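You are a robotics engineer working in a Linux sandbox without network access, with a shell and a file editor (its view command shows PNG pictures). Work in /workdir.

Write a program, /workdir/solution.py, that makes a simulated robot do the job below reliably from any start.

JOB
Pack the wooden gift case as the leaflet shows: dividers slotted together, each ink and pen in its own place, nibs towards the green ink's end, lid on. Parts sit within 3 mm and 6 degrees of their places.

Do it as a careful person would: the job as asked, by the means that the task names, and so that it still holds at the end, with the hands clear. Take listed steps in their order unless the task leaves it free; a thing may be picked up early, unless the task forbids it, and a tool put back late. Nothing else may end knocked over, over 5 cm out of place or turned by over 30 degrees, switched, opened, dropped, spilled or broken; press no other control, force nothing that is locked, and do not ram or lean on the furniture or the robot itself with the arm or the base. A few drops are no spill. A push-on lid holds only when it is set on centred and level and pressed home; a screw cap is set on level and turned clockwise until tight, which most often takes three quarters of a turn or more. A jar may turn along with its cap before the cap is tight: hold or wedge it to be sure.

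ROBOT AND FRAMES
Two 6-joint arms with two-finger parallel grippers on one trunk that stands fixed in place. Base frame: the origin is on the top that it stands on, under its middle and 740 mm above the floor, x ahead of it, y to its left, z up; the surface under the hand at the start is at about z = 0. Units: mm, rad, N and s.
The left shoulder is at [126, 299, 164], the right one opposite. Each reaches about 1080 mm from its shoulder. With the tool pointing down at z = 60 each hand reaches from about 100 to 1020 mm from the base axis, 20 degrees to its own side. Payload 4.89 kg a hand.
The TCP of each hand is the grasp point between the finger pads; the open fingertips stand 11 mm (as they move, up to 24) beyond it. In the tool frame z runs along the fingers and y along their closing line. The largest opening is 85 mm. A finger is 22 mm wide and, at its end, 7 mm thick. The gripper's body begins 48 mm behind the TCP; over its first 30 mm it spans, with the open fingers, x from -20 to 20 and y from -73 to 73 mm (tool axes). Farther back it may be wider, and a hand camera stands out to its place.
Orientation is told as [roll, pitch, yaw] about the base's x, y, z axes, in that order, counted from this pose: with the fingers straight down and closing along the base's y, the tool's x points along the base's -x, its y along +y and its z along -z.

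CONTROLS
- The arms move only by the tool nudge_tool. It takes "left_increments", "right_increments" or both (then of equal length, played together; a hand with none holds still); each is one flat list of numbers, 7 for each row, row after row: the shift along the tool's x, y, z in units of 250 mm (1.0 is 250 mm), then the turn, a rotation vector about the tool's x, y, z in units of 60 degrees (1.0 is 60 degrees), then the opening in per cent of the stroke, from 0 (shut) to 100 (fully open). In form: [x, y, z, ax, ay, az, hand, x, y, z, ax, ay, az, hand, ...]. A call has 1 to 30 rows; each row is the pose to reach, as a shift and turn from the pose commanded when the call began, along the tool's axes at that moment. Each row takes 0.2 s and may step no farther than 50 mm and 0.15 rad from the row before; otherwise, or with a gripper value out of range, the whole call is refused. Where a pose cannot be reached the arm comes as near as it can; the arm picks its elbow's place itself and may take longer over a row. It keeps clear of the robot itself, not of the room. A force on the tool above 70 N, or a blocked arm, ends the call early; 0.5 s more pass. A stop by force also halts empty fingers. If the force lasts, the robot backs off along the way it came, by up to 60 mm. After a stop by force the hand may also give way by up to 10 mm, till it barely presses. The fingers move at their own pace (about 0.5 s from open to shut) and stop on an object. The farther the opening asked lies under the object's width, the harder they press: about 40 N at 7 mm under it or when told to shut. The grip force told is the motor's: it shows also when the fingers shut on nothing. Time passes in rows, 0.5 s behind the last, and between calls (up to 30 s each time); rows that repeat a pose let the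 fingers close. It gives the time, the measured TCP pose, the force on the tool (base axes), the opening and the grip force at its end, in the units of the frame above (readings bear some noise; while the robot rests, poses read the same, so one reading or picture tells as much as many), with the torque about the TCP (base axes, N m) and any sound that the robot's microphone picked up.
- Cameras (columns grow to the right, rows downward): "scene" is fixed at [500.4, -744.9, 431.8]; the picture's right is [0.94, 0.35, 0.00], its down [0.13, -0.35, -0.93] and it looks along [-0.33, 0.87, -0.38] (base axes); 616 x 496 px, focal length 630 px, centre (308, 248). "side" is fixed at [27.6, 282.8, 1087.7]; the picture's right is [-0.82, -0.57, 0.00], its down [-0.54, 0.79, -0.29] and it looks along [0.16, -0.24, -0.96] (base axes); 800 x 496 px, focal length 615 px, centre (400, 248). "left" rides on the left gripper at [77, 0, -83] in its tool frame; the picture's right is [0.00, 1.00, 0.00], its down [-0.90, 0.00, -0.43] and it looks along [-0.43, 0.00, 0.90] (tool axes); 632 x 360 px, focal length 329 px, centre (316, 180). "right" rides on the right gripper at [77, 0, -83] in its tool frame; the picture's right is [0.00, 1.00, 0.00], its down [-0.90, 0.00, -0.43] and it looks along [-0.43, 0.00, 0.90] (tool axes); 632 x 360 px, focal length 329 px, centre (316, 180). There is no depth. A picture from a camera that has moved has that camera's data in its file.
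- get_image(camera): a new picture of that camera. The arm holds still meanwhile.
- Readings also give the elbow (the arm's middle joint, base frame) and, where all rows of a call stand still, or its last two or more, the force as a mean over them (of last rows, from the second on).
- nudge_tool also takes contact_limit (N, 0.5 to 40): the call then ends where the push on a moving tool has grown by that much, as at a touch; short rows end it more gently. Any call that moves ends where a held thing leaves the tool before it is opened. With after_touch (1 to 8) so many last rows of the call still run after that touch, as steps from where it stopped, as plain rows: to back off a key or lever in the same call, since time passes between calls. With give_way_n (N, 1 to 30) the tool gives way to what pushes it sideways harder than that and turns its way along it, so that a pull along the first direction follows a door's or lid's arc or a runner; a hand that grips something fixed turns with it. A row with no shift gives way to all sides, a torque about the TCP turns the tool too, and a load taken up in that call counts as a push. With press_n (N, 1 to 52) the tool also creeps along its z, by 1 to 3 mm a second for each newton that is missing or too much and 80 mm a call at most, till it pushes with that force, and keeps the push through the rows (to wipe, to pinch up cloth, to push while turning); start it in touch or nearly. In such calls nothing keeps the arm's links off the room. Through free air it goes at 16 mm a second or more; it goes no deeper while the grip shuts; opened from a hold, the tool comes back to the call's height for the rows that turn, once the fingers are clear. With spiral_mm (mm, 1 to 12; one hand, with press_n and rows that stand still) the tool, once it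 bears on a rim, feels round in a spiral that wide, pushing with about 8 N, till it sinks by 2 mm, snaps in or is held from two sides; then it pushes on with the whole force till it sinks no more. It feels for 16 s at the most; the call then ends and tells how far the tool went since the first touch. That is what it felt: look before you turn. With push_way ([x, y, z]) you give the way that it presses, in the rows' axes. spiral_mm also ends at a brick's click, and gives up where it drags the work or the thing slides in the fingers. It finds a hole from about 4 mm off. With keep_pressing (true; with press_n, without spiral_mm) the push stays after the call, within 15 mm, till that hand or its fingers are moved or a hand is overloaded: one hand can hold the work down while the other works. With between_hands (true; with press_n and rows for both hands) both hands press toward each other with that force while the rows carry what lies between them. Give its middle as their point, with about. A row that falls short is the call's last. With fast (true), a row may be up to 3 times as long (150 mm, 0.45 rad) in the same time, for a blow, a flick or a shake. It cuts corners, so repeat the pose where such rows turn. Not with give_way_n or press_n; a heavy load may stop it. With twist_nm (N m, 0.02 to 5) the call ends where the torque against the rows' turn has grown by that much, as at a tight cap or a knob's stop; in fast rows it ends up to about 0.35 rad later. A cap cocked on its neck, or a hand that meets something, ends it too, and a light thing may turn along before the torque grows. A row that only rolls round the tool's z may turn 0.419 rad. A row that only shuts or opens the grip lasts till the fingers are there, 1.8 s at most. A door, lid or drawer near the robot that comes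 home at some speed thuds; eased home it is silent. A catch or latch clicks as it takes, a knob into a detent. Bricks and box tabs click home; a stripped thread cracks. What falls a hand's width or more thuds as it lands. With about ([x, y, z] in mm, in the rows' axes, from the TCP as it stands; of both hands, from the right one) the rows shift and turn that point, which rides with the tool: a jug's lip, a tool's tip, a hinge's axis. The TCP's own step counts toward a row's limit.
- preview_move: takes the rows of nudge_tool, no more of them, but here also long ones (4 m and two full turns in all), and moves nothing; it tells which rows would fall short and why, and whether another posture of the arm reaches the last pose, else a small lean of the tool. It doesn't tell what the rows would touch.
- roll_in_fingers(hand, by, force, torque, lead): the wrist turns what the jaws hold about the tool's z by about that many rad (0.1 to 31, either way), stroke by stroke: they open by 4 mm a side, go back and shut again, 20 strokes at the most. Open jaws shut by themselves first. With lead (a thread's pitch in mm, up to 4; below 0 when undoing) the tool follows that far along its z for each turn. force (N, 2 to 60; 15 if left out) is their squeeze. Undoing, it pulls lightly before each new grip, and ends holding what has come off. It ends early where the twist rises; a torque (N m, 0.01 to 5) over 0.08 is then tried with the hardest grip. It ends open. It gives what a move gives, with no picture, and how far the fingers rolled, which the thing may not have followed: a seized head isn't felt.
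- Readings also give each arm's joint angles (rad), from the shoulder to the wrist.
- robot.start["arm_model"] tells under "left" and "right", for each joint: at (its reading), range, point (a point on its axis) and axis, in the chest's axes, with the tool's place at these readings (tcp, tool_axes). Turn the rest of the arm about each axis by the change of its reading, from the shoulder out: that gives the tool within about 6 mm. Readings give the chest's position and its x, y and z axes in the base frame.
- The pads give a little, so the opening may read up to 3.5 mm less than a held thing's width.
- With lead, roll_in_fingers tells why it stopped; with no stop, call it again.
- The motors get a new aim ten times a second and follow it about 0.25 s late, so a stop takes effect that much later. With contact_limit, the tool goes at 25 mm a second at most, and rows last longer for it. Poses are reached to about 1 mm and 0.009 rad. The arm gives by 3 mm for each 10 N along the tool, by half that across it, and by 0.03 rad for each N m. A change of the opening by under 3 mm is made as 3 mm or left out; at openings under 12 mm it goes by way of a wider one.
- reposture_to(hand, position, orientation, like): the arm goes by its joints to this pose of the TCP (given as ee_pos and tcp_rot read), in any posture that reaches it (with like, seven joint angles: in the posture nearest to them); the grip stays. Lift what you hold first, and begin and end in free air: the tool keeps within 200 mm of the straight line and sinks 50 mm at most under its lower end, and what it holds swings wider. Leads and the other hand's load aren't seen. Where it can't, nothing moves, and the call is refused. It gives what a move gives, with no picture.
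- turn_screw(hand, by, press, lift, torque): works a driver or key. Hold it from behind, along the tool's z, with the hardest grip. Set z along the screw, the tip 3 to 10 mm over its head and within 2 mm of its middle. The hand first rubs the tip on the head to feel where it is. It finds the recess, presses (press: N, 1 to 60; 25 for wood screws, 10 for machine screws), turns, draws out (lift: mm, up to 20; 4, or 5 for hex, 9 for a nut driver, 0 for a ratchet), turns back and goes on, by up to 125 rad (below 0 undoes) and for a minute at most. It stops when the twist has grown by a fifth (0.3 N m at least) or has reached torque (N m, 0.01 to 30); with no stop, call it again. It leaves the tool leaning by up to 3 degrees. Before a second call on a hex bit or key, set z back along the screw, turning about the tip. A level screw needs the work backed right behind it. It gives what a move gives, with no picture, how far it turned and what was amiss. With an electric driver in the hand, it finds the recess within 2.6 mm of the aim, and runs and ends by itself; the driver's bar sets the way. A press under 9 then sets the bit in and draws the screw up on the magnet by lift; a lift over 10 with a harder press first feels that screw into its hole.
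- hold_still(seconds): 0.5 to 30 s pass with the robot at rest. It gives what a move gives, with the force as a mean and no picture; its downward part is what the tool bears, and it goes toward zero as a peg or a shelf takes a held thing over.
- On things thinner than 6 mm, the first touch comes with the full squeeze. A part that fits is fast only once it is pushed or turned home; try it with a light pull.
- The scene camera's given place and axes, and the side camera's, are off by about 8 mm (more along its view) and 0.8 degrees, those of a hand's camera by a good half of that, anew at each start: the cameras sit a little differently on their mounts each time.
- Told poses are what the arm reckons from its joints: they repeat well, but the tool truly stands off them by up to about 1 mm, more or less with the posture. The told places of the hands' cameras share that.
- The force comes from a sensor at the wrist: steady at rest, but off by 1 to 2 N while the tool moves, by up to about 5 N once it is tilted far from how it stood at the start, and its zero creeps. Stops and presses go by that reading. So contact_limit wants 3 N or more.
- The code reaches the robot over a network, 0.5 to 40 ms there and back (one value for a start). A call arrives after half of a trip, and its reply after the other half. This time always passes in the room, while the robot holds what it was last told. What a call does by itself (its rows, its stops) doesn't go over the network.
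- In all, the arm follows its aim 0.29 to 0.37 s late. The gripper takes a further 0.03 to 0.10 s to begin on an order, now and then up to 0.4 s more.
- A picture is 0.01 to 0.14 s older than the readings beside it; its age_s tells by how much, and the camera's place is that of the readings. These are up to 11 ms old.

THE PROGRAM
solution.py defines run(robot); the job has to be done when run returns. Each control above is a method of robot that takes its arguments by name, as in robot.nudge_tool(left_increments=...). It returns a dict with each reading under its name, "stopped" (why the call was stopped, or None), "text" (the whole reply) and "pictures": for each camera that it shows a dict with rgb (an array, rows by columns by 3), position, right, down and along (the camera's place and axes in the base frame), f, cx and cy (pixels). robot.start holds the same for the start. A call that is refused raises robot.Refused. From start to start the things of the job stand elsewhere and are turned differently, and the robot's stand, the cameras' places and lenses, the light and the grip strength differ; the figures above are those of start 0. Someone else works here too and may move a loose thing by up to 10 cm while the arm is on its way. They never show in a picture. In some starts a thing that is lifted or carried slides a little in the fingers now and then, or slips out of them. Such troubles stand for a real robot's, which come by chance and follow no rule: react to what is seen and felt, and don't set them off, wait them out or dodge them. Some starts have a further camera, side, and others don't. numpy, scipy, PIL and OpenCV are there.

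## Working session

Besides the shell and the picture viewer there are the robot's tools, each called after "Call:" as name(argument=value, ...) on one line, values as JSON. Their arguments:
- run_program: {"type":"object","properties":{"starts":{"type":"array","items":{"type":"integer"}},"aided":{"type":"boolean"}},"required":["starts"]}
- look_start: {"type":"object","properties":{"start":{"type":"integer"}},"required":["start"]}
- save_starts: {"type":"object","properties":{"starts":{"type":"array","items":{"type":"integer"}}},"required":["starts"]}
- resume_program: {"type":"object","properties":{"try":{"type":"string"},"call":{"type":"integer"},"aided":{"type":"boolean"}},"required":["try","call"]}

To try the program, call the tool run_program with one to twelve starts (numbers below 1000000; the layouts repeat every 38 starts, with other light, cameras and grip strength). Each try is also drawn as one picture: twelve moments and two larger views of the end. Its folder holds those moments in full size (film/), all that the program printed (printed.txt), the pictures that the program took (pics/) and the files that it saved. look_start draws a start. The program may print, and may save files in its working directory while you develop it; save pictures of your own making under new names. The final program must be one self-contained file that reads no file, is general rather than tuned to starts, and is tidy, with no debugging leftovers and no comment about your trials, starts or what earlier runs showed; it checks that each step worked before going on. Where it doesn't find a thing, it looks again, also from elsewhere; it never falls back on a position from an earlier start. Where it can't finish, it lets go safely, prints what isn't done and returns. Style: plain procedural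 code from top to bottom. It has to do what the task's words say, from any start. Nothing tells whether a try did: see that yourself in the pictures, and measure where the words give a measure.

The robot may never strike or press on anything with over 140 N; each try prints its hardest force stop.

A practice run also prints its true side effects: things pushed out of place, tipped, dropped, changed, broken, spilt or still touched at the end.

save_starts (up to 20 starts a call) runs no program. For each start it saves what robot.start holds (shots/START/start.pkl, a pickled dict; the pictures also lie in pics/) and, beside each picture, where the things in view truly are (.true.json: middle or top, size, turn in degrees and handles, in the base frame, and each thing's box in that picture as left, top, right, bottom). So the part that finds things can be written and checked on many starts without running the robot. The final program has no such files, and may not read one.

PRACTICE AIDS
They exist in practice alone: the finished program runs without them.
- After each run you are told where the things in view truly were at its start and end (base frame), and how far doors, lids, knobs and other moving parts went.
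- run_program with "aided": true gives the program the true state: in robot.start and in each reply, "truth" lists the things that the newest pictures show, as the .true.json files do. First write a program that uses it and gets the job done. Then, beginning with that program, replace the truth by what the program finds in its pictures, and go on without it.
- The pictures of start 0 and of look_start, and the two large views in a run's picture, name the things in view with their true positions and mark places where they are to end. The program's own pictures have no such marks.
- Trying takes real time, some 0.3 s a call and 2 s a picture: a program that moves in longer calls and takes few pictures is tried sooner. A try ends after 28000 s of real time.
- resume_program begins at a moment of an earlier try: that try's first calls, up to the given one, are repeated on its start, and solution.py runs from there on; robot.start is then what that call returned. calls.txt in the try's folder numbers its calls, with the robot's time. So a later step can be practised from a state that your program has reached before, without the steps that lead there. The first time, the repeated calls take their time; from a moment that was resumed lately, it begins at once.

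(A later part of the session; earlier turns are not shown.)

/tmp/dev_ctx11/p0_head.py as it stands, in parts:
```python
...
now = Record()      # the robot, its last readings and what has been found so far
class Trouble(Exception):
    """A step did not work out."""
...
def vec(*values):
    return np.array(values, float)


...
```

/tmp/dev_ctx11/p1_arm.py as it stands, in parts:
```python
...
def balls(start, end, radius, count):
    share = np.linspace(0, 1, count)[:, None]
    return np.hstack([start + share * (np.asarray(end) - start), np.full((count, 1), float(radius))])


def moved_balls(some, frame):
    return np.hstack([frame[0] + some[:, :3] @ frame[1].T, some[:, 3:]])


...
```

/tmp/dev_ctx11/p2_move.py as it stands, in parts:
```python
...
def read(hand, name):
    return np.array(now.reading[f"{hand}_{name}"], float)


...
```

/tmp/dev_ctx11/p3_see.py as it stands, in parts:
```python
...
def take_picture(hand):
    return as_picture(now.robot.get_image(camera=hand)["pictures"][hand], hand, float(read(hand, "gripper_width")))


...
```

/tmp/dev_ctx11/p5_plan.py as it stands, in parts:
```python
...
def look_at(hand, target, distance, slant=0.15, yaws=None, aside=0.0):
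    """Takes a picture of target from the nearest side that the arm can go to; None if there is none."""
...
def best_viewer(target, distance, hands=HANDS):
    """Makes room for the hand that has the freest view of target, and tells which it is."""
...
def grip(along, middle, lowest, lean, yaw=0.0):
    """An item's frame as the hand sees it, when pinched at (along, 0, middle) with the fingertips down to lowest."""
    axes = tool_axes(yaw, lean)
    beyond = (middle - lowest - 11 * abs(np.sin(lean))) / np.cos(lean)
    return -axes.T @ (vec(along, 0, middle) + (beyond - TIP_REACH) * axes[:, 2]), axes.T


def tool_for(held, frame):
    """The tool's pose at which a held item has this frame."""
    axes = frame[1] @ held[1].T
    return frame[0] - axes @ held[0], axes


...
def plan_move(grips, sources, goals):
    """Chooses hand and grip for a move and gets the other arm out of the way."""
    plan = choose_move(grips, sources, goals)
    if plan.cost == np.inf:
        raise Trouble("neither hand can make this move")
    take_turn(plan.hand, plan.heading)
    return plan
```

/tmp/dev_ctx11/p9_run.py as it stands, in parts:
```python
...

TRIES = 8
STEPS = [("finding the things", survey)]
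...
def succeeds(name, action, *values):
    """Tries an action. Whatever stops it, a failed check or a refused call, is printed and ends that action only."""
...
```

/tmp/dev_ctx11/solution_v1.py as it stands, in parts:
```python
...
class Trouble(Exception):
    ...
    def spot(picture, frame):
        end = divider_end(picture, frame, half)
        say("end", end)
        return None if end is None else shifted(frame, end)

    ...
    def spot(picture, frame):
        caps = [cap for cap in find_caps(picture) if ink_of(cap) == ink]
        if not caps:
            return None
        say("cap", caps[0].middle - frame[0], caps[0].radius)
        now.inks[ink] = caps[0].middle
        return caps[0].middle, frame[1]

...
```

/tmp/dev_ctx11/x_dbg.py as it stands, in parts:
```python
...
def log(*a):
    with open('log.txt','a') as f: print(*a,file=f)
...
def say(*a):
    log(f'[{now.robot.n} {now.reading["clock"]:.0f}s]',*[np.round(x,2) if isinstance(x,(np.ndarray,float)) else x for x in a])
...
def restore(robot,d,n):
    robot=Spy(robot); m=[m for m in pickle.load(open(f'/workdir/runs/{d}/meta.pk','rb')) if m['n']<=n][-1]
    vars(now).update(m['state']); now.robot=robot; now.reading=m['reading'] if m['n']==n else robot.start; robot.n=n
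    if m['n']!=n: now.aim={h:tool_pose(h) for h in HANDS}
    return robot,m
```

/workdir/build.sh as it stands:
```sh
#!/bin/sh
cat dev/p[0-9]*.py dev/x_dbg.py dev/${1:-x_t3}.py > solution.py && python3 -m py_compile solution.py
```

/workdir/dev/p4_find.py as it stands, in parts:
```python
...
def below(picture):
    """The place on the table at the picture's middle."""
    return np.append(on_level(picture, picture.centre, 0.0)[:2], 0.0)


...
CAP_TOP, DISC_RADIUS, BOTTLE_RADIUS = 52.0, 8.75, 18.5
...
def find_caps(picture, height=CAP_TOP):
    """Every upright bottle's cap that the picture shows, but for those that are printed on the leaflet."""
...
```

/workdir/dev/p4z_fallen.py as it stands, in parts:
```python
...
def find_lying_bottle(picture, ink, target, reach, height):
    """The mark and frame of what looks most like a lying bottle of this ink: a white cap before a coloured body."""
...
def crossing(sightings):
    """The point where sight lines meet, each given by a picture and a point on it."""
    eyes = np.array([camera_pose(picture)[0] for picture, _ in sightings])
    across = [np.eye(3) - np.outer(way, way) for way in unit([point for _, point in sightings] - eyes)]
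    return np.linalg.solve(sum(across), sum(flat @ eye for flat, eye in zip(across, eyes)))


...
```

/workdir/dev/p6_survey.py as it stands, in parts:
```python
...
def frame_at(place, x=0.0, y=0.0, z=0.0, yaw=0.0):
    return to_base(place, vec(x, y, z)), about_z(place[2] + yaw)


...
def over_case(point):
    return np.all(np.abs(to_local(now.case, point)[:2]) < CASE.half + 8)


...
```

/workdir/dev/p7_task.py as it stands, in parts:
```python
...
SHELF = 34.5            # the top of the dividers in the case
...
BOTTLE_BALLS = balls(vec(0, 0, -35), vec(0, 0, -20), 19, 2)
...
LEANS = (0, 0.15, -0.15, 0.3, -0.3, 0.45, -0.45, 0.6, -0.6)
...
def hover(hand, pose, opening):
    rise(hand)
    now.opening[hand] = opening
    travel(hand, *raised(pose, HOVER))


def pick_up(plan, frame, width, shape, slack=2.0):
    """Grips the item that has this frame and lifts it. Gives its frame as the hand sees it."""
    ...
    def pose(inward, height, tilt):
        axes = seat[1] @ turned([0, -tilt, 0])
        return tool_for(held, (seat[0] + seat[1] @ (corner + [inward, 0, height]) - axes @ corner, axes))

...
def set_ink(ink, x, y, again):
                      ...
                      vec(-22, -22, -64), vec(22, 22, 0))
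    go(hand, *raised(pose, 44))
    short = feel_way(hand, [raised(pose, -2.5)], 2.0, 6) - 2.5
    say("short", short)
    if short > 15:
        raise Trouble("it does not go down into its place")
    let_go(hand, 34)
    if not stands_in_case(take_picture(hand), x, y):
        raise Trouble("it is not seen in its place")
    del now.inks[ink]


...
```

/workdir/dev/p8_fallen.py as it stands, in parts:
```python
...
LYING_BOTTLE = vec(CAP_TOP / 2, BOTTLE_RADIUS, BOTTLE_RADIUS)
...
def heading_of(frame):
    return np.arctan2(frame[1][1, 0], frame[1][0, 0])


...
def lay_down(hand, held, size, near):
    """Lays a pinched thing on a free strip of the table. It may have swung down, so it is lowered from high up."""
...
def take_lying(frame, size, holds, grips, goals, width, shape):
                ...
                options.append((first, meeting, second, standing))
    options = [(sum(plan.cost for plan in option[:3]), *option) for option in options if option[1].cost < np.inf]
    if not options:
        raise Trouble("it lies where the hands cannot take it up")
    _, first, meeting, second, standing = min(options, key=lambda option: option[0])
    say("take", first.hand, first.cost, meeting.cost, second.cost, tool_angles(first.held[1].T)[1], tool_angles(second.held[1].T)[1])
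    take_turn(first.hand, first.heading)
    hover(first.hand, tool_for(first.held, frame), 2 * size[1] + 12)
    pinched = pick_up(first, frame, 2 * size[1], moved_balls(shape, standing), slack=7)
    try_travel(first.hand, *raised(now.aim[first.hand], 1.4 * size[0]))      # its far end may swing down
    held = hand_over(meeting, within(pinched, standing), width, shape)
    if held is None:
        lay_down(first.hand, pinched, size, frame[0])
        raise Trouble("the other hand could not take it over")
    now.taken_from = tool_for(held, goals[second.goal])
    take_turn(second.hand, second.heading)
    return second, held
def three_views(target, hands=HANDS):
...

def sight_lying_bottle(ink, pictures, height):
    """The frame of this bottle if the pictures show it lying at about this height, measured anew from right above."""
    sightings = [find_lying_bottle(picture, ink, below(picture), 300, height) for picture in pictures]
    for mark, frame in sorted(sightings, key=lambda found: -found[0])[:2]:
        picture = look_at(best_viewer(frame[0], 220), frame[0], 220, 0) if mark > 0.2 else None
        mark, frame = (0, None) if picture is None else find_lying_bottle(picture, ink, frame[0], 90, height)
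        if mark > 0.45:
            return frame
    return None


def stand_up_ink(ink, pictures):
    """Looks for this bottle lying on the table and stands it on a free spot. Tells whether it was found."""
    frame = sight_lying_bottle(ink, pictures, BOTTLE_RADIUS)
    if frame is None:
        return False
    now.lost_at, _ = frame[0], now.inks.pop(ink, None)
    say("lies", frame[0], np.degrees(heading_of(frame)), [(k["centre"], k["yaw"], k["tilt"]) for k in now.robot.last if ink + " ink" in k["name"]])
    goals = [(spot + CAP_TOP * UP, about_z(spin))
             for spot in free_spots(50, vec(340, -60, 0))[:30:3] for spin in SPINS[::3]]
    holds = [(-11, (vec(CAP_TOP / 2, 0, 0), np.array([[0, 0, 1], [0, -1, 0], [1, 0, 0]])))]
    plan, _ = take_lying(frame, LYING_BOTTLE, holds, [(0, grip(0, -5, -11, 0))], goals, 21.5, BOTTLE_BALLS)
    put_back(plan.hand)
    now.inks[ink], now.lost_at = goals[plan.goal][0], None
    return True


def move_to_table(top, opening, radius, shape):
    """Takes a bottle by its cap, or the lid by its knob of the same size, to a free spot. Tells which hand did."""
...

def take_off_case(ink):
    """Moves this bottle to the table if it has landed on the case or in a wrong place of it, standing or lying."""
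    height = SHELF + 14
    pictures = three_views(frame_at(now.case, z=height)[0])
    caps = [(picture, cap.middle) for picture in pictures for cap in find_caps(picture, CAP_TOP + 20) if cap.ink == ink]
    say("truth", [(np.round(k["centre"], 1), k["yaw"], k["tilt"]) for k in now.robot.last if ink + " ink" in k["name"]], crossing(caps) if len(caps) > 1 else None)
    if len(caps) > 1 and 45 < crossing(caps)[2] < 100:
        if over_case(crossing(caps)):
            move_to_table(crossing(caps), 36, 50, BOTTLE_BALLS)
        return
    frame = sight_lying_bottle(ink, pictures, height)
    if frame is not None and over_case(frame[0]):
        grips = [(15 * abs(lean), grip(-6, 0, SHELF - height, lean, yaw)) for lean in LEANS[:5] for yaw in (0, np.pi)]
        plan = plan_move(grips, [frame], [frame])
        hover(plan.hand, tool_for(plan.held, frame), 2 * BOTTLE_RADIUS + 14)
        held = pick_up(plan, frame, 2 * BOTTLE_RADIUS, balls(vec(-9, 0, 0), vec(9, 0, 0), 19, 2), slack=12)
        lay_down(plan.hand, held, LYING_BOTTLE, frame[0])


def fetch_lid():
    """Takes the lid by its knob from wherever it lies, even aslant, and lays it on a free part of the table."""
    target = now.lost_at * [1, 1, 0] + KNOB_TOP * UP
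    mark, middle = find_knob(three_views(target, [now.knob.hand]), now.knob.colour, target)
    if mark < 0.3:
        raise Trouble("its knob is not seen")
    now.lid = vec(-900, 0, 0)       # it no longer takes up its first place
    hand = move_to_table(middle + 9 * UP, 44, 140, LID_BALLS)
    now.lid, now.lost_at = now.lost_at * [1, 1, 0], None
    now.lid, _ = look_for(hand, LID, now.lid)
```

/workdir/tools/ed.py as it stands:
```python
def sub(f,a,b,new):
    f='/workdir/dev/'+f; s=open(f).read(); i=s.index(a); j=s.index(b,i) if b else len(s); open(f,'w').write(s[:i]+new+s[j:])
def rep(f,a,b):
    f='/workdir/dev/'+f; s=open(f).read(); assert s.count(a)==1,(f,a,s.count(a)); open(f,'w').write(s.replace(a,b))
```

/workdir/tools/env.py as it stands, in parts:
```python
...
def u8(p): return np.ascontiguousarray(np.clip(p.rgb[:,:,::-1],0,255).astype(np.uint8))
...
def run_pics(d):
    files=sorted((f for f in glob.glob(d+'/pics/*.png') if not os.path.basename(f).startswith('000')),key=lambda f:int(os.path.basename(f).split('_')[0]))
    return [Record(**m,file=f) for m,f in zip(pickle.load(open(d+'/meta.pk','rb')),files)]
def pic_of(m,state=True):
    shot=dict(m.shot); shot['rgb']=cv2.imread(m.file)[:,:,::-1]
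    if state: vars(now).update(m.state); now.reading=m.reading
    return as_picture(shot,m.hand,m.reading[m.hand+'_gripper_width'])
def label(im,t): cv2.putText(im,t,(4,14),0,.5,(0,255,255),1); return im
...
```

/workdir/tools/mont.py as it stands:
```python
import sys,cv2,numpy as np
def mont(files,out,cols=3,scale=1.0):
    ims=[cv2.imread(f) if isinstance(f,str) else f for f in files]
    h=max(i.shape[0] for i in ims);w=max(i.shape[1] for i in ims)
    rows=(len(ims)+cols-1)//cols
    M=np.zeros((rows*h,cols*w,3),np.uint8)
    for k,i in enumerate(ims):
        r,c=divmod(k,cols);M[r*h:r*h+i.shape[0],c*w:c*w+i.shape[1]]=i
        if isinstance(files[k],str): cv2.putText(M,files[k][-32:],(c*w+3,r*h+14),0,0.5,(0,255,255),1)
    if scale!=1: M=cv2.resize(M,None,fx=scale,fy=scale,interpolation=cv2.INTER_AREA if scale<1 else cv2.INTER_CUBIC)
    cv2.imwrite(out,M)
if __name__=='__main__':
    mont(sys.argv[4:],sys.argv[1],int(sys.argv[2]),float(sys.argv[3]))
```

View /workdir/view/a.png

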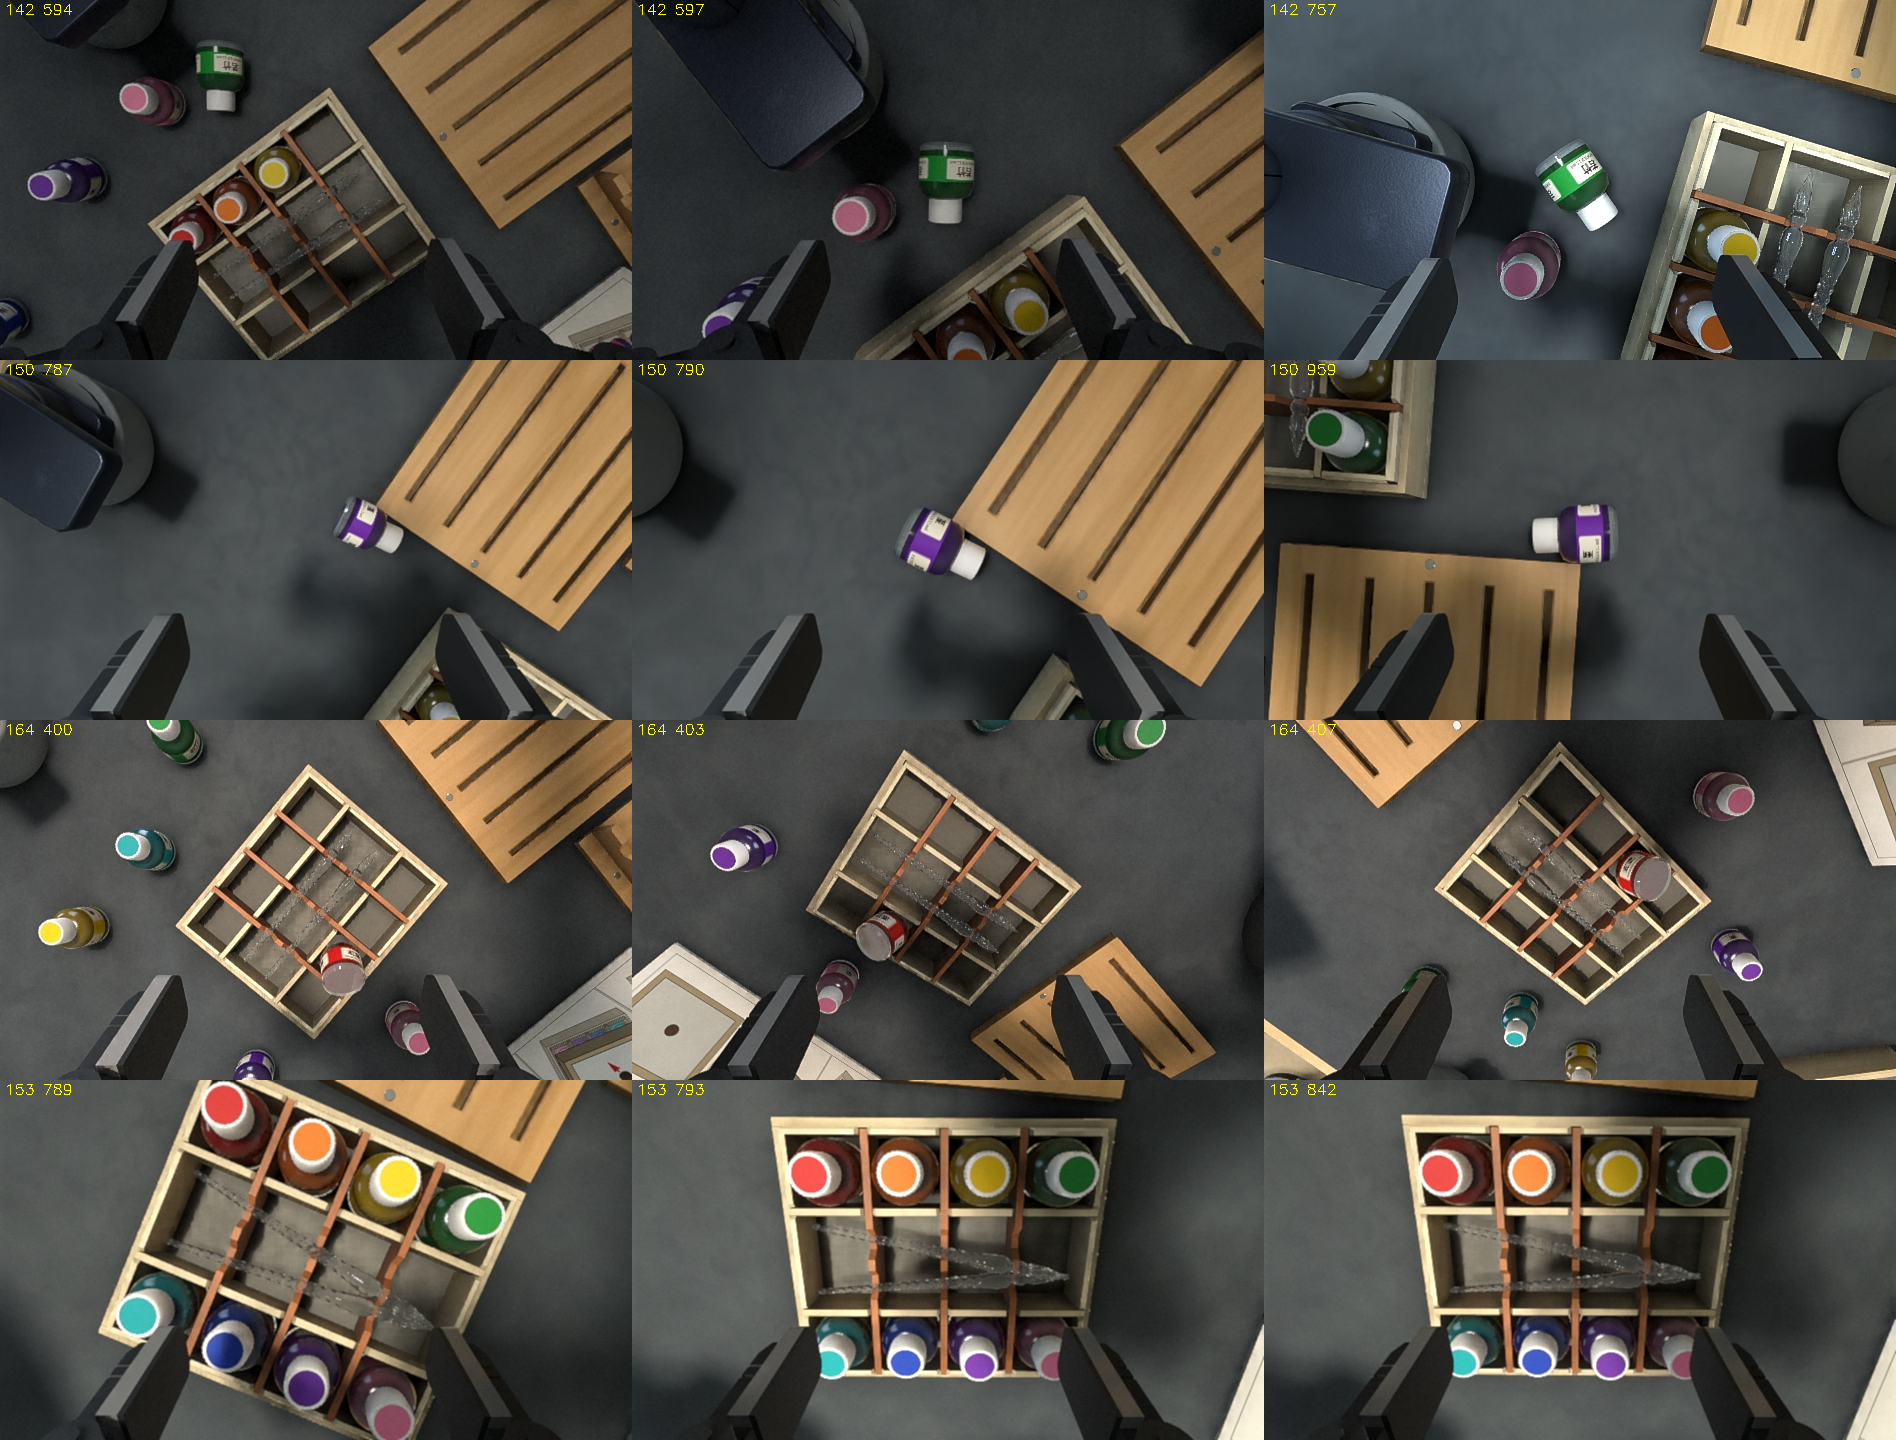

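```bash
cd /workdir && cat > dev/x_j.py <<'E'
def run(robot):
    robot,m=restore(robot,'061_start150',787); robot.loud=True
    say(now.rack)
    succeeds('p',stand_up_ink,'purple',[take_picture(m['hand'])])
    print(open('log.txt').read()[:5000])
E
./build.sh x_j; sed -n 785,797p runs/061_start150/calls.txt
```

```text
785 1175.1 s preview_move
786 1177.7 s nudge_tool
787 1177.7 s get_image
788 1179.4 s preview_move
789 1180.9 s nudge_tool
790 1180.9 s get_image
791 1182.1 s preview_move
792 1187.1 s nudge_tool
793 1190.0 s nudge_tool
794 1191.4 s nudge_tool
795 1193.0 s nudge_tool
796 1194.7 s nudge_tool
797 1194.7 s preview_move
```

Call:
resume_program(try="061_start150", call=787, aided=true)

```text
start 150: the program ran to its end; ended at 1193 s after 9 calls; force stops 0; side effects: none; picture: runs/062_start150/film.png
truly, at the start (base frame, mm): wooden gift case middle [417.0, -43.0, 18.0], turned -91.0 degrees; long divider middle [365.0, 200.0, 19.0], turned -90.0 degrees; long divider middle [405.0, 200.0, 19.0], turned -90.0 degrees; notched divider middle [245.0, 200.0, 19.0], turned -90.0 degrees; notched divider middle [285.0, 200.0, 19.0], turned -90.0 degrees; notched divider middle [325.0, 200.0, 19.0], turned -90.0 degrees; small red ink bottle middle [254.0, -183.0, 26.0], turned 157.0 degrees; small orange ink bottle middle [496.0, -211.0, 26.0], turned -125.0 degrees; small yellow ink bottle middle [165.0, -96.0, 26.0], turned -10.0 degrees; small green ink bottle middle [236.0, -106.0, 26.0], turned 47.0 degrees; small teal ink bottle middle [222.0, -457.0, 26.0], turned -25.0 degrees; small blue ink bottle middle [308.0, -534.0, 26.0], turned -172.0 degrees; small purple ink bottle middle [200.0, 33.0, 26.0], turned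 106.0 degrees; small pink ink bottle middle [429.0, -298.0, 26.0], turned 17.0 degrees; blue gift pen middle [468.0, 240.0, 23.0], turned -90.0 degrees; red gift pen middle [512.0, 240.0, 23.0], turned -90.0 degrees
truly, at the end (base frame, mm): wooden gift case middle [418.0, -43.0, 18.0], turned -90.0 degrees; long divider middle [450.0, -43.0, 20.0], turned -90.0 degrees; long divider middle [386.0, -42.0, 20.0], turned -90.0 degrees; notched divider middle [419.0, -87.0, 20.0], turned 0.0 degrees; notched divider middle [418.0, 2.0, 20.0], turned 0.0 degrees; notched divider middle [418.0, -43.0, 20.0], turned 0.0 degrees; small red ink bottle middle [365.0, -109.0, 31.0], turned 54.0 degrees; small orange ink bottle middle [363.0, -65.0, 31.0], turned -158.0 degrees; small yellow ink bottle middle [365.0, -20.0, 31.0], turned -20.0 degrees; small green ink bottle middle [365.0, 25.0, 31.0], turned -35.0 degrees; small teal ink bottle middle [472.0, -108.0, 31.0], turned -175.0 degrees; small blue ink bottle middle [472.0, -65.0, 31.0], turned 61.0 degrees; small purple ink bottle middle [230.0, 71.0, 18.0], turned -84.0 degrees; small pink ink bottle middle [429.0, -298.0, 26.0], turned 17.0 degrees; blue gift pen middle [402.0, -43.0, 30.0], turned 177.0 degrees; red gift pen middle [434.0, -43.0, 30.0], turned 5.0 degrees
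p: the fingers met something on their way down
[787 1178s] [326.16 199.58   1.57]
[788 1178s] lying 0.4939293 [230.92  75.36   6.18]
PREVIEW 789 every row is in reach
  #790 r p[249.6  47.4 130.6] F[-0.3  0.7  1.2] M[-0.17 -0.07  0.03] w85.2 g0.0  
[791 1180s] lying 0.55296916 [229.42  73.86   0.  ]
[791 1180s] lies [229.42  73.86  18.5 ] 0.0 [([230.0, 72.0, 19.0], -82.0, 90)]
[791 1180s] take right 2.34 0.55 1.75 0.0 0.0
  #793 r p[260.   14.5 111.9] F[ 0.5 -0.4 -0.6] M[ 0.03  0.07 -0.04] w49.2 g0.0  
  #794 r p[218.8  74.3 103.7] F[ 0.5 -0.2  0.2] M[ 0.    0.09 -0.03] w49.2 g0.1  
  #795 r p[218.7  74.3  45.5] F[ 0.4 -0.3  0.7] M[ 0.03  0.05 -0.01] w49.2 g0.1  
  #796 r p[219.1  74.9  33.7] F[-0.1  0.2  0.5] M[-0.01  0.    0.02] w49.2 g0.0 stopped in row 5 (right hand): the force on the tool changed by as much as was asked; the  
[796 1193s] TROUBLE p the fingers met something on their way down
```

```bash
cd /workdir && python3 - <<'E'
import sys; sys.path.insert(0,'tools')
from ed import rep,sub
rep('p8_fallen.py','moved_balls(shape, standing), slack=7)','moved_balls(shape, standing), slack=6.5 + size[2] / 4)')
sub('p8_fallen.py','def sight_lying_bottle(','    now.lost_at, _ = frame[0]','''def sight_lying_bottle(ink, pictures):
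    """The frame of this bottle if the pictures show it lying, measured anew from right above it; else None."""
    def height_at(point):
        return SHELF + 14 if over_case(point) else BOTTLE_RADIUS

    sightings = [find_lying_bottle(picture, ink, below(picture), 300, BOTTLE_RADIUS) for picture in pictures]
    for mark, (middle, _) in sorted(sightings, key=lambda found: -found[0])[:2]:
        picture = look_at(best_viewer(middle, 220), middle, 220, 0) if mark > 0.2 else None
        if picture is not None:
            mark, (middle, axes) = find_lying_bottle(picture, ink, middle, 90, height_at(middle))
            if mark > 0.45:
                return vec(middle[0], middle[1], height_at(middle)), axes
    return None


def lay_beside_case(frame):
    """Pinches a bottle that lies on top of the dividers and lays it on the table."""
    grips = [(15 * abs(lean), grip(-6, 0, SHELF - frame[0][2], lean, yaw)) for lean in LEANS[:5] for yaw in (0, np.pi)]
    plan = plan_move(grips, [frame], [frame])
    hover(plan.hand, tool_for(plan.held, frame), 2 * BOTTLE_RADIUS + 14)
    held = pick_up(plan, frame, 2 * BOTTLE_RADIUS, balls(vec(-9, 0, 0), vec(9, 0, 0), 19, 2), slack=12)
    lay_down(plan.hand, held, LYING_BOTTLE, frame[0])


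def stand_up_ink(ink, pictures):
    """Looks for this bottle lying on its side and stands it on a free spot. Tells whether it was found."""
    frame = sight_lying_bottle(ink, pictures)
    if frame is None:
        return False
    if over_case(frame[0]):
        say("oncase", frame[0], np.degrees(heading_of(frame)), [(k["centre"], k["yaw"], k["tilt"]) for k in now.robot.last if ink + " ink" in k["name"]])
        lay_beside_case(frame)
        raise Trouble("it had to be taken off the case")
''')
sub('p8_fallen.py','def take_off_case(','def fetch_lid','''def take_off_case(ink):
    """Moves this bottle to the table if it has landed upright on top of the dividers or in a wrong place."""
    caps = [(picture, cap.middle) for picture in three_views(frame_at(now.case, z=CAP_TOP)[0])
            for cap in find_caps(picture, CAP_TOP + 20) if cap.ink == ink]
    say("truth", [(np.round(k["centre"], 1), k["yaw"], k["tilt"]) for k in now.robot.last if ink + " ink" in k["name"]], crossing(caps) if len(caps) > 1 else None)
    top = crossing(caps) if len(caps) > 1 else None
    if top is not None and over_case(top) and 45 < top[2] < 100:
        move_to_table(top, 36, 50, BOTTLE_BALLS)


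''')
rep('p7_task.py','''        take_off_case(ink)
''','''        if now.lost_at is not None:
            take_off_case(ink)
''')
rep('p9_run.py','TRIES = 8','TRIES = 10')
E
python3 tools/final.py; grep -n "lost_at" dev/p[0-9]*.py | cut -c1-170; ./build.sh x_i && echo built
```

```text
unused [] dups []
attrs never read []
2001 lines; 0 over 120; say 0
dev/p2_move.py:59:            now.load[hand], now.lost_at = None, tool_pose(hand)[0]
dev/p2_move.py:180:    now.refused, now.lost_at = {hand: [] for hand in HANDS}, None
dev/p7_task.py:303:    for spot in [place * [1, 1, 0] for place in (now.lost_at, now.inks.get(ink)) if place is not None]:
dev/p7_task.py:321:        if now.lost_at is not None:
dev/p7_task.py:400:    now.lost_at = seat()[0]     # should it prove to sit badly, it is fetched from there
dev/p7_task.py:406:    if again and now.lost_at is not None:
dev/p8_fallen.py:138:    now.lost_at = places[plan.goal][0]
dev/p8_fallen.py:203:    target = (frame_at(now.rack, 0, slot)[0] if now.lost_at is None else now.lost_at) * [1, 1, 0] + RACK.top * UP
dev/p8_fallen.py:211:    frame = None if upright and now.lost_at is None else find_lying_divider(pictures, kind, target)
dev/p8_fallen.py:215:        now.lost_at = upright[0]        # should this grip fail, a lying one is looked for first
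dev/p8_fallen.py:219:    now.lost_at, frame = frame[0], (frame[0], frame[1] @ turned([-roll * (abs(roll) < 0.2), 0, 0]))
dev/p8_fallen.py:224:    now.taken_from, now.lost_at = max(homes, key=lambda pose: clearance(plan.hand, *pose)), None
dev/p8_fallen.py:261:    now.lost_at, _ = frame[0], now.inks.pop(ink, None)
dev/p8_fallen.py:268:    now.inks[ink], now.lost_at = goals[plan.goal][0], None
dev/p8_fallen.py:279:    now.lost_at, now.taken_from = goals[plan.goal][0], tool_for(held, goals[plan.goal])
dev/p8_fallen.py:296:    target = now.lost_at * [1, 1, 0] + KNOB_TOP * UP
dev/p8_fallen.py:302:    now.lid, now.lost_at = now.lost_at * [1, 1, 0], None
dev/p9_run.py:51:    now.lost_at = None
built
```

```bash
cd /workdir && python3 - <<'E'
import sys; sys.path.insert(0,'tools')
from ed import rep,sub
rep('p7_task.py','''        raise Trouble("it is not seen in its place")''','''        now.lost_at = pose[0]
        raise Trouble("it is not seen in its place")''')
E
./build.sh x_i && echo built
```

```text
built
```

Call:
run_program(starts=[144,147,150,155], aided=true)

```text
start 144: the program ran to its end; ended at 1972 s after 1452 calls; force stops 0; side effects: none; picture: runs/063_start144/film.png
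truly, at the start (base frame, mm): wooden gift case middle [393.0, 107.0, 18.0], turned 54.0 degrees; long divider middle [365.0, 400.0, 19.0], turned -90.0 degrees; long divider middle [405.0, 400.0, 19.0], turned -90.0 degrees; notched divider middle [245.0, 400.0, 19.0], turned -90.0 degrees; notched divider middle [285.0, 400.0, 19.0], turned -90.0 degrees; notched divider middle [325.0, 400.0, 19.0], turned -90.0 degrees; small red ink bottle middle [91.0, 101.0, 26.0], turned -28.0 degrees; small orange ink bottle middle [66.0, -153.0, 26.0], turned 141.0 degrees; small yellow ink bottle middle [320.0, -201.0, 26.0], turned 4.0 degrees; small green ink bottle middle [182.0, -147.0, 26.0], turned -135.0 degrees; small teal ink bottle middle [123.0, -236.0, 26.0], turned 107.0 degrees; small blue ink bottle middle [181.0, 52.0, 26.0], turned 141.0 degrees; small purple ink bottle middle [239.0, -71.0, 26.0], turned 135.0 degrees; small pink ink bottle middle [193.0, 241.0, 26.0], turned 147.0 degrees; blue gift pen middle [468.0, 440.0, 23.0], turned -90.0 degrees; red gift pen middle [514.0, 452.0, 23.0], turned -21.0 degrees
truly, at the end (base frame, mm): wooden gift case middle [360.0, 94.0, 18.0], turned 55.0 degrees; long divider middle [386.0, 76.0, 20.0], turned -125.0 degrees; long divider middle [334.0, 112.0, 20.0], turned -125.0 degrees; notched divider middle [335.0, 58.0, 20.0], turned 145.0 degrees; notched divider middle [385.0, 130.0, 20.0], turned -35.0 degrees; notched divider middle [360.0, 94.0, 20.0], turned 145.0 degrees; small red ink bottle middle [279.0, 71.0, 31.0], turned -30.0 degrees; small orange ink bottle middle [303.0, 107.0, 31.0], turned 136.0 degrees; small yellow ink bottle middle [331.0, 142.0, 31.0], turned 152.0 degrees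; small green ink bottle middle [301.0, 110.0, 83.0], turned -118.0 degrees; small teal ink bottle middle [123.0, -236.0, 26.0], turned 107.0 degrees; small blue ink bottle middle [181.0, 52.0, 26.0], turned 141.0 degrees; small purple ink bottle middle [239.0, -71.0, 26.0], turned 135.0 degrees; small pink ink bottle middle [193.0, 241.0, 26.0], turned 147.0 degrees; blue gift pen middle [349.0, 100.0, 30.0], turned 27.0 degrees; red gift pen middle [370.0, 86.0, 30.0], turned 55.0 degrees
red ink: DROPPED on purpose
red ink: it had to be taken off the case
yellow ink: DROPPED on purpose
yellow ink: it had to be taken off the case
yellow ink: it slipped out of the fingers
green ink: DROPPED on purpose
green ink: the fingers did not get hold of it
green ink: the fingers did not get hold of it
green ink: the fingers met something on their way down
green ink: it was not found
green ink: it was not found
green ink: it was not found
green ink: it was not found
green ink: it was not found
green ink: it was not found

start 147: the program ran to its end; ended at 1358 s after 886 calls; force stops 0; side effects: none; picture: runs/063_start147/film.png
truly, at the start (base frame, mm): wooden gift case middle [197.0, 107.0, 18.0], turned -3.0 degrees; long divider middle [315.0, 350.0, 19.0], turned -90.0 degrees; long divider middle [355.0, 350.0, 19.0], turned -90.0 degrees; notched divider middle [195.0, 350.0, 19.0], turned -90.0 degrees; notched divider middle [235.0, 350.0, 19.0], turned -90.0 degrees; notched divider middle [275.0, 350.0, 19.0], turned -90.0 degrees; small red ink bottle middle [113.0, -201.0, 26.0], turned -84.0 degrees; small orange ink bottle middle [190.0, -131.0, 26.0], turned 78.0 degrees; small yellow ink bottle middle [263.0, -69.0, 26.0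], turned 144.0 degrees; small green ink bottle middle [251.0, -262.0, 26.0], turned -60.0 degrees; small teal ink bottle middle [193.0, -384.0, 26.0], turned -35.0 degrees; small blue ink bottle middle [405.0, 0.0, 26.0], turned 120.0 degrees; small purple ink bottle middle [329.0, -25.0, 26.0], turned 180.0 degrees; small pink ink bottle middle [401.0, -77.0, 26.0], turned -130.0 degrees; blue gift pen middle [418.0, 390.0, 23.0], turned -90.0 degrees; red gift pen middle [461.0, 408.0, 23.0], turned -98.0 degrees
truly, at the end (base frame, mm): wooden gift case middle [197.0, 103.0, 18.0], turned -2.0 degrees; long divider middle [198.0, 135.0, 20.0], turned 178.0 degrees; long divider middle [195.0, 72.0, 20.0], turned 178.0 degrees; notched divider middle [152.0, 106.0, 20.0], turned -93.0 degrees; notched divider middle [196.0, 104.0, 20.0], turned -92.0 degrees; small red ink bottle middle [260.0, 46.0, 31.0], turned -45.0 degrees; small orange ink bottle middle [218.0, 49.0, 31.0], turned 97.0 degrees; small yellow ink bottle middle [171.0, 50.0, 31.0], turned 162.0 degrees; small green ink bottle middle [129.0, 53.0, 31.0], turned 157.0 degrees; small teal ink bottle middle [264.0, 154.0, 31.0], turned -5.0 degrees; small blue ink bottle middle [221.0, 157.0, 31.0], turned 133.0 degrees; small purple ink bottle middle [176.0, 158.0, 31.0], turned 33.0 degrees; small pink ink bottle middle [132.0, 159.0, 31.0], turned -132.0 degrees; blue gift pen middle [197.0, 90.0, 30.0], turned 163.0 degrees; red gift pen middle [198.0, 115.0, 30.0], turned 175.0 degrees; window lid middle [197.0, 103.0, 56.0], turned -3.0 degrees
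red ink: DROPPED on purpose
teal ink: DROPPED on purpose
blue ink: DROPPED on purpose
purple ink: DROPPED on purpose
purple ink: it had to be taken off the case
lid: DROPPED on purpose

start 150: the program ran to its end; ended at 1467 s after 1013 calls; force stops 0; side effects: none; picture: runs/063_start150/film.png
truly, at the start (base frame, mm): wooden gift case middle [417.0, -43.0, 18.0], turned -91.0 degrees; long divider middle [365.0, 200.0, 19.0], turned -90.0 degrees; long divider middle [405.0, 200.0, 19.0], turned -90.0 degrees; notched divider middle [245.0, 200.0, 19.0], turned -90.0 degrees; notched divider middle [285.0, 200.0, 19.0], turned -90.0 degrees; notched divider middle [325.0, 200.0, 19.0], turned -90.0 degrees; small red ink bottle middle [254.0, -183.0, 26.0], turned 157.0 degrees; small orange ink bottle middle [496.0, -211.0, 26.0], turned -125.0 degrees; small yellow ink bottle middle [165.0, -96.0, 26.0], turned -10.0 degrees; small green ink bottle middle [236.0, -106.0, 26.0], turned 47.0 degrees; small teal ink bottle middle [222.0, -457.0, 26.0], turned -25.0 degrees; small blue ink bottle middle [308.0, -534.0, 26.0], turned -172.0 degrees; small purple ink bottle middle [200.0, 33.0, 26.0], turned 106.0 degrees; small pink ink bottle middle [429.0, -298.0, 26.0], turned 17.0 degrees; blue gift pen middle [468.0, 240.0, 23.0], turned -90.0 degrees; red gift pen middle [512.0, 240.0, 23.0], turned -90.0 degrees
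truly, at the end (base frame, mm): wooden gift case middle [418.0, -43.0, 18.0], turned -92.0 degrees; long divider middle [450.0, -44.0, 20.0], turned -92.0 degrees; long divider middle [386.0, -42.0, 20.0], turned -92.0 degrees; notched divider middle [417.0, -87.0, 20.0], turned -2.0 degrees; notched divider middle [419.0, 2.0, 20.0], turned -2.0 degrees; notched divider middle [418.0, -43.0, 20.0], turned -1.0 degrees; small red ink bottle middle [361.0, -107.0, 31.0], turned 166.0 degrees; small orange ink bottle middle [363.0, -63.0, 31.0], turned 152.0 degrees; small yellow ink bottle middle [366.0, -21.0, 31.0], turned 15.0 degrees; small green ink bottle middle [366.0, 25.0, 31.0], turned -34.0 degrees; small teal ink bottle middle [471.0, -110.0, 31.0], turned -177.0 degrees; small blue ink bottle middle [472.0, -67.0, 31.0], turned 35.0 degrees; small purple ink bottle middle [472.0, -22.0, 31.0], turned 173.0 degrees; small pink ink bottle middle [474.0, 21.0, 31.0], turned 85.0 degrees; blue gift pen middle [405.0, -43.0, 30.0], turned 83.0 degrees; red gift pen middle [431.0, -44.0, 30.0], turned 87.0 degrees
red ink: it slipped out of the fingers
orange ink: DROPPED on purpose
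orange ink: it had to be taken off the case
green ink: DROPPED on purpose
green ink: it had to be taken off the case
blue ink: DROPPED on purpose
blue ink: it had to be taken off the case
purple ink: DROPPED on purpose
lid: DROPPED on purpose
lid: it slipped out of the fingers

start 155: the program ran to its end; ended at 1981 s after 1455 calls; force stops 0; side effects: none; picture: runs/063_start155/film.png
truly, at the start (base frame, mm): wooden gift case middle [391.0, 102.0, 18.0], turned -13.0 degrees; long divider middle [365.0, 350.0, 19.0], turned -90.0 degrees; long divider middle [405.0, 350.0, 19.0], turned -90.0 degrees; notched divider middle [245.0, 350.0, 19.0], turned -90.0 degrees; notched divider middle [285.0, 350.0, 19.0], turned -90.0 degrees; notched divider middle [325.0, 350.0, 19.0], turned -90.0 degrees; small red ink bottle middle [283.0, -177.0, 26.0], turned -30.0 degrees; small orange ink bottle middle [195.0, -211.0, 26.0], turned 69.0 degrees; small yellow ink bottle middle [302.0, -340.0, 26.0], turned 146.0 degrees; small green ink bottle middle [102.0, -7.0, 26.0], turned -113.0 degrees; small teal ink bottle middle [275.0, -247.0, 26.0], turned 37.0 degrees; small blue ink bottle middle [403.0, -70.0, 26.0], turned -129.0 degrees; small purple ink bottle middle [123.0, 91.0, 26.0], turned 20.0 degrees; small pink ink bottle middle [204.0, 131.0, 26.0], turned 57.0 degrees; blue gift pen middle [467.0, 361.0, 23.0], turned -95.0 degrees; red gift pen middle [512.0, 390.0, 23.0], turned -90.0 degrees
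truly, at the end (base frame, mm): wooden gift case middle [383.0, 109.0, 18.0], turned -14.0 degrees; long divider middle [391.0, 139.0, 20.0], turned 166.0 degrees; long divider middle [375.0, 77.0, 20.0], turned 166.0 degrees; notched divider middle [425.0, 98.0, 19.0], turned 76.0 degrees; notched divider middle [340.0, 119.0, 19.0], turned 76.0 degrees; notched divider middle [383.0, 108.0, 19.0], turned 76.0 degrees; small red ink bottle middle [433.0, 40.0, 31.0], turned 10.0 degrees; small orange ink bottle middle [391.0, 51.0, 31.0], turned 73.0 degrees; small yellow ink bottle middle [349.0, 62.0, 31.0], turned -136.0 degrees; small green ink bottle middle [305.0, 72.0, 31.0], turned -67.0 degrees; small teal ink bottle middle [442.0, 92.0, 47.0], turned 134.0 degrees; small blue ink bottle middle [403.0, -70.0, 26.0], turned -129.0 degrees; small purple ink bottle middle [123.0, 91.0, 26.0], turned 20.0 degrees; small pink ink bottle middle [204.0, 131.0, 26.0], turned 57.0 degrees; blue gift pen middle [387.0, 95.0, 30.0], turned -104.0 degrees; red gift pen middle [387.0, 120.0, 30.0], turned 164.0 degrees
red ink: DROPPED on purpose
red ink: it had to be taken off the case
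orange ink: DROPPED on purpose
yellow ink: DROPPED on purpose
teal ink: DROPPED on purpose
teal ink: it was not found
teal ink: it was not found
teal ink: it was not found
teal ink: it was not found
teal ink: it was not found
teal ink: it was not found
teal ink: it was not found
teal ink: it was not found
teal ink: it was not found
```

```bash
cd /workdir; for s in 144 155; do echo == $s; tac runs/063_start$s/log.txt | awk '{print} /\] DROP /{exit}' | tac | grep -v -E "STEP|\] cap |\] case " | cut -c1-170 | head -30; done; python3 - <<'E'
import sys,re; sys.path.insert(0,'/workdir/tools')
exec(open('/workdir/tools/env.py').read())
ims=[]
for d in ('144','155'):
    L=open(f'/workdir/runs/063_start{d}/log.txt').read().split('\n')
    k=max(i for i,l in enumerate(L) if '] DROP ' in l); n=int(re.match(r'\[(\d+)',L[k]).group(1))
    ms=[m for m in run_pics(f'/workdir/runs/063_start{d}') if m.n>n][1:7]
    for m in ms: ims.append(label(u8(pic_of(m)),f'{d} {m.n}'))
cv2.imwrite('/workdir/view/a.png',np.vstack([np.hstack(ims[i:i+3]) for i in (0,3,6,9)]))
E
```

```text
== 144
[639 915s] DROP green ink 12 [  2.93  60.52 145.2 ]
[639 915s] TROUBLE green ink DROPPED on purpose
[652 927s] truth [(array([320., 124.,  83.]), -119.0, 0)] None
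[655 930s] lying 0.37905365 [328.76  87.2    1.88]
[658 933s] lying 0.24598734 [315.26 135.2    1.57]
[661 936s] lying 0.0 [ 113.04 -429.15    0.  ]
[678 952s] lying 0.0 [ -50.7  -861.65    0.  ]
[678 952s] lying 0.0 [ 280.6  -681.09    0.  ]
[678 952s] lying 0.0 [ 121.44 -700.42    0.  ]
[678 952s] lying 0.072241865 [306.15 140.67   5.76]
[678 952s] lying 0.0 [-126.95 -420.15    0.  ]
[692 973s] lying 0.44964325 [324.97  99.84   4.4 ]
[692 973s] lying 0.21595012 [319.22 136.97   1.99]
[692 973s] lying 0.30944264 [338.41 131.76   0.42]
[692 973s] lying 0.07429924 [307.33 140.99   5.65]
[695 983s] lying 0.20354314 [315.56 132.03   1.68]
[698 985s] lying 0.24912785 [310.62 125.63   4.61]
[715 1000s] lying 0.0 [  22.7  -802.14    0.  ]
[715 1000s] lying 0.0 [ 350.57 -622.01    0.  ]
[715 1000s] lying 0.0 [ 191.43 -641.69    0.  ]
[715 1000s] lying 0.07678913 [301.46 134.74   5.97]
[715 1000s] lying 0.030198555 [296.27 147.9    4.82]
[729 1022s] lying 0.2797624 [302.07  48.63   1.99]
[729 1022s] lying 0.010703604 [6.2651e+02 2.6078e+02 4.2000e-01]
[729 1022s] lying 0.15214826 [316.38 126.31   2.93]
[729 1022s] lying 0.2614345 [319.02 159.03   0.84]
[732 1031s] lying 0.5127391 [312.16 159.79   5.34]
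[732 1031s] oncase [312.16 159.79  48.5 ] -54.0 [([320.0, 124.0, 83.0], -119.0, 0)]
[738 1041s] TROUBLE green ink the fingers did not get hold of it
[752 1055s] truth [(array([316., 120.,  83.]), -119.0, 0)] None
== 155
[602 865s] DROP teal ink 25 [-51.11 -10.19 145.6 ]
[602 865s] TROUBLE teal ink DROPPED on purpose
[615 878s] truth [(array([442.,  92.,  47.]), 134.0, 109)] None
[618 881s] lying 0.29528755 [4.4744e+02 8.2990e+01 1.0000e-01]
[621 884s] lying 0.43773976 [442.94  91.99   0.  ]
[624 888s] lying 0.0011711436 [  48.66 -329.5     3.14]
[639 901s] lying 0.033432547 [ 137.37 -174.61    5.76]
[639 901s] lying 0.0045090807 [ 699.51 -488.76    2.72]
[639 901s] lying 0.00048392266 [ 145.19 -282.57    4.5 ]
[639 901s] lying 0.0005391622 [159.54 138.15   2.3 ]
[639 901s] lying 0.123644 [-100.11 -301.22    4.08]
[653 921s] lying 0.26373655 [442.98  75.93   3.04]
[653 921s] lying 0.12257672 [454.59  93.49   0.  ]
[653 921s] lying 0.0 [ -36.35 -196.61    0.  ]
[653 921s] lying 0.11975533 [ 217.44 -412.66    3.46]
[656 930s] lying 0.4086973 [441.48  92.43   0.  ]
[673 946s] lying 0.0051249596 [  81.4  -211.46    1.57]
[673 946s] lying 0.011409403 [ 685.66 -395.06    2.72]
[673 946s] lying 0.009857284 [ 619.99 -452.05    5.76]
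[673 946s] lying 0.021817146 [433.78  84.81   5.03]
[673 946s] lying 0.011773649 [  69.26 -327.82    4.29]
[687 968s] lying 0.41081446 [437.78  69.35   3.46]
[687 968s] lying 0.2221193 [4.4795e+02 8.9360e+01 1.0000e-01]
[687 968s] lying 0.0 [  29.81 -136.13    0.  ]
[687 968s] lying 0.29618984 [453.7 100.5   0. ]
[690 976s] lying 0.28570008 [441.62  91.57   6.18]
[693 978s] lying 0.3551607 [4.4106e+02 9.1630e+01 1.0000e-01]
[693 978s] TROUBLE teal ink it was not found
[706 992s] truth [(array([442.,  92.,  47.]), 134.0, 109)] None
[709 995s] lying 0.32054296 [4.431e+02 8.052e+01 1.000e-01]
```

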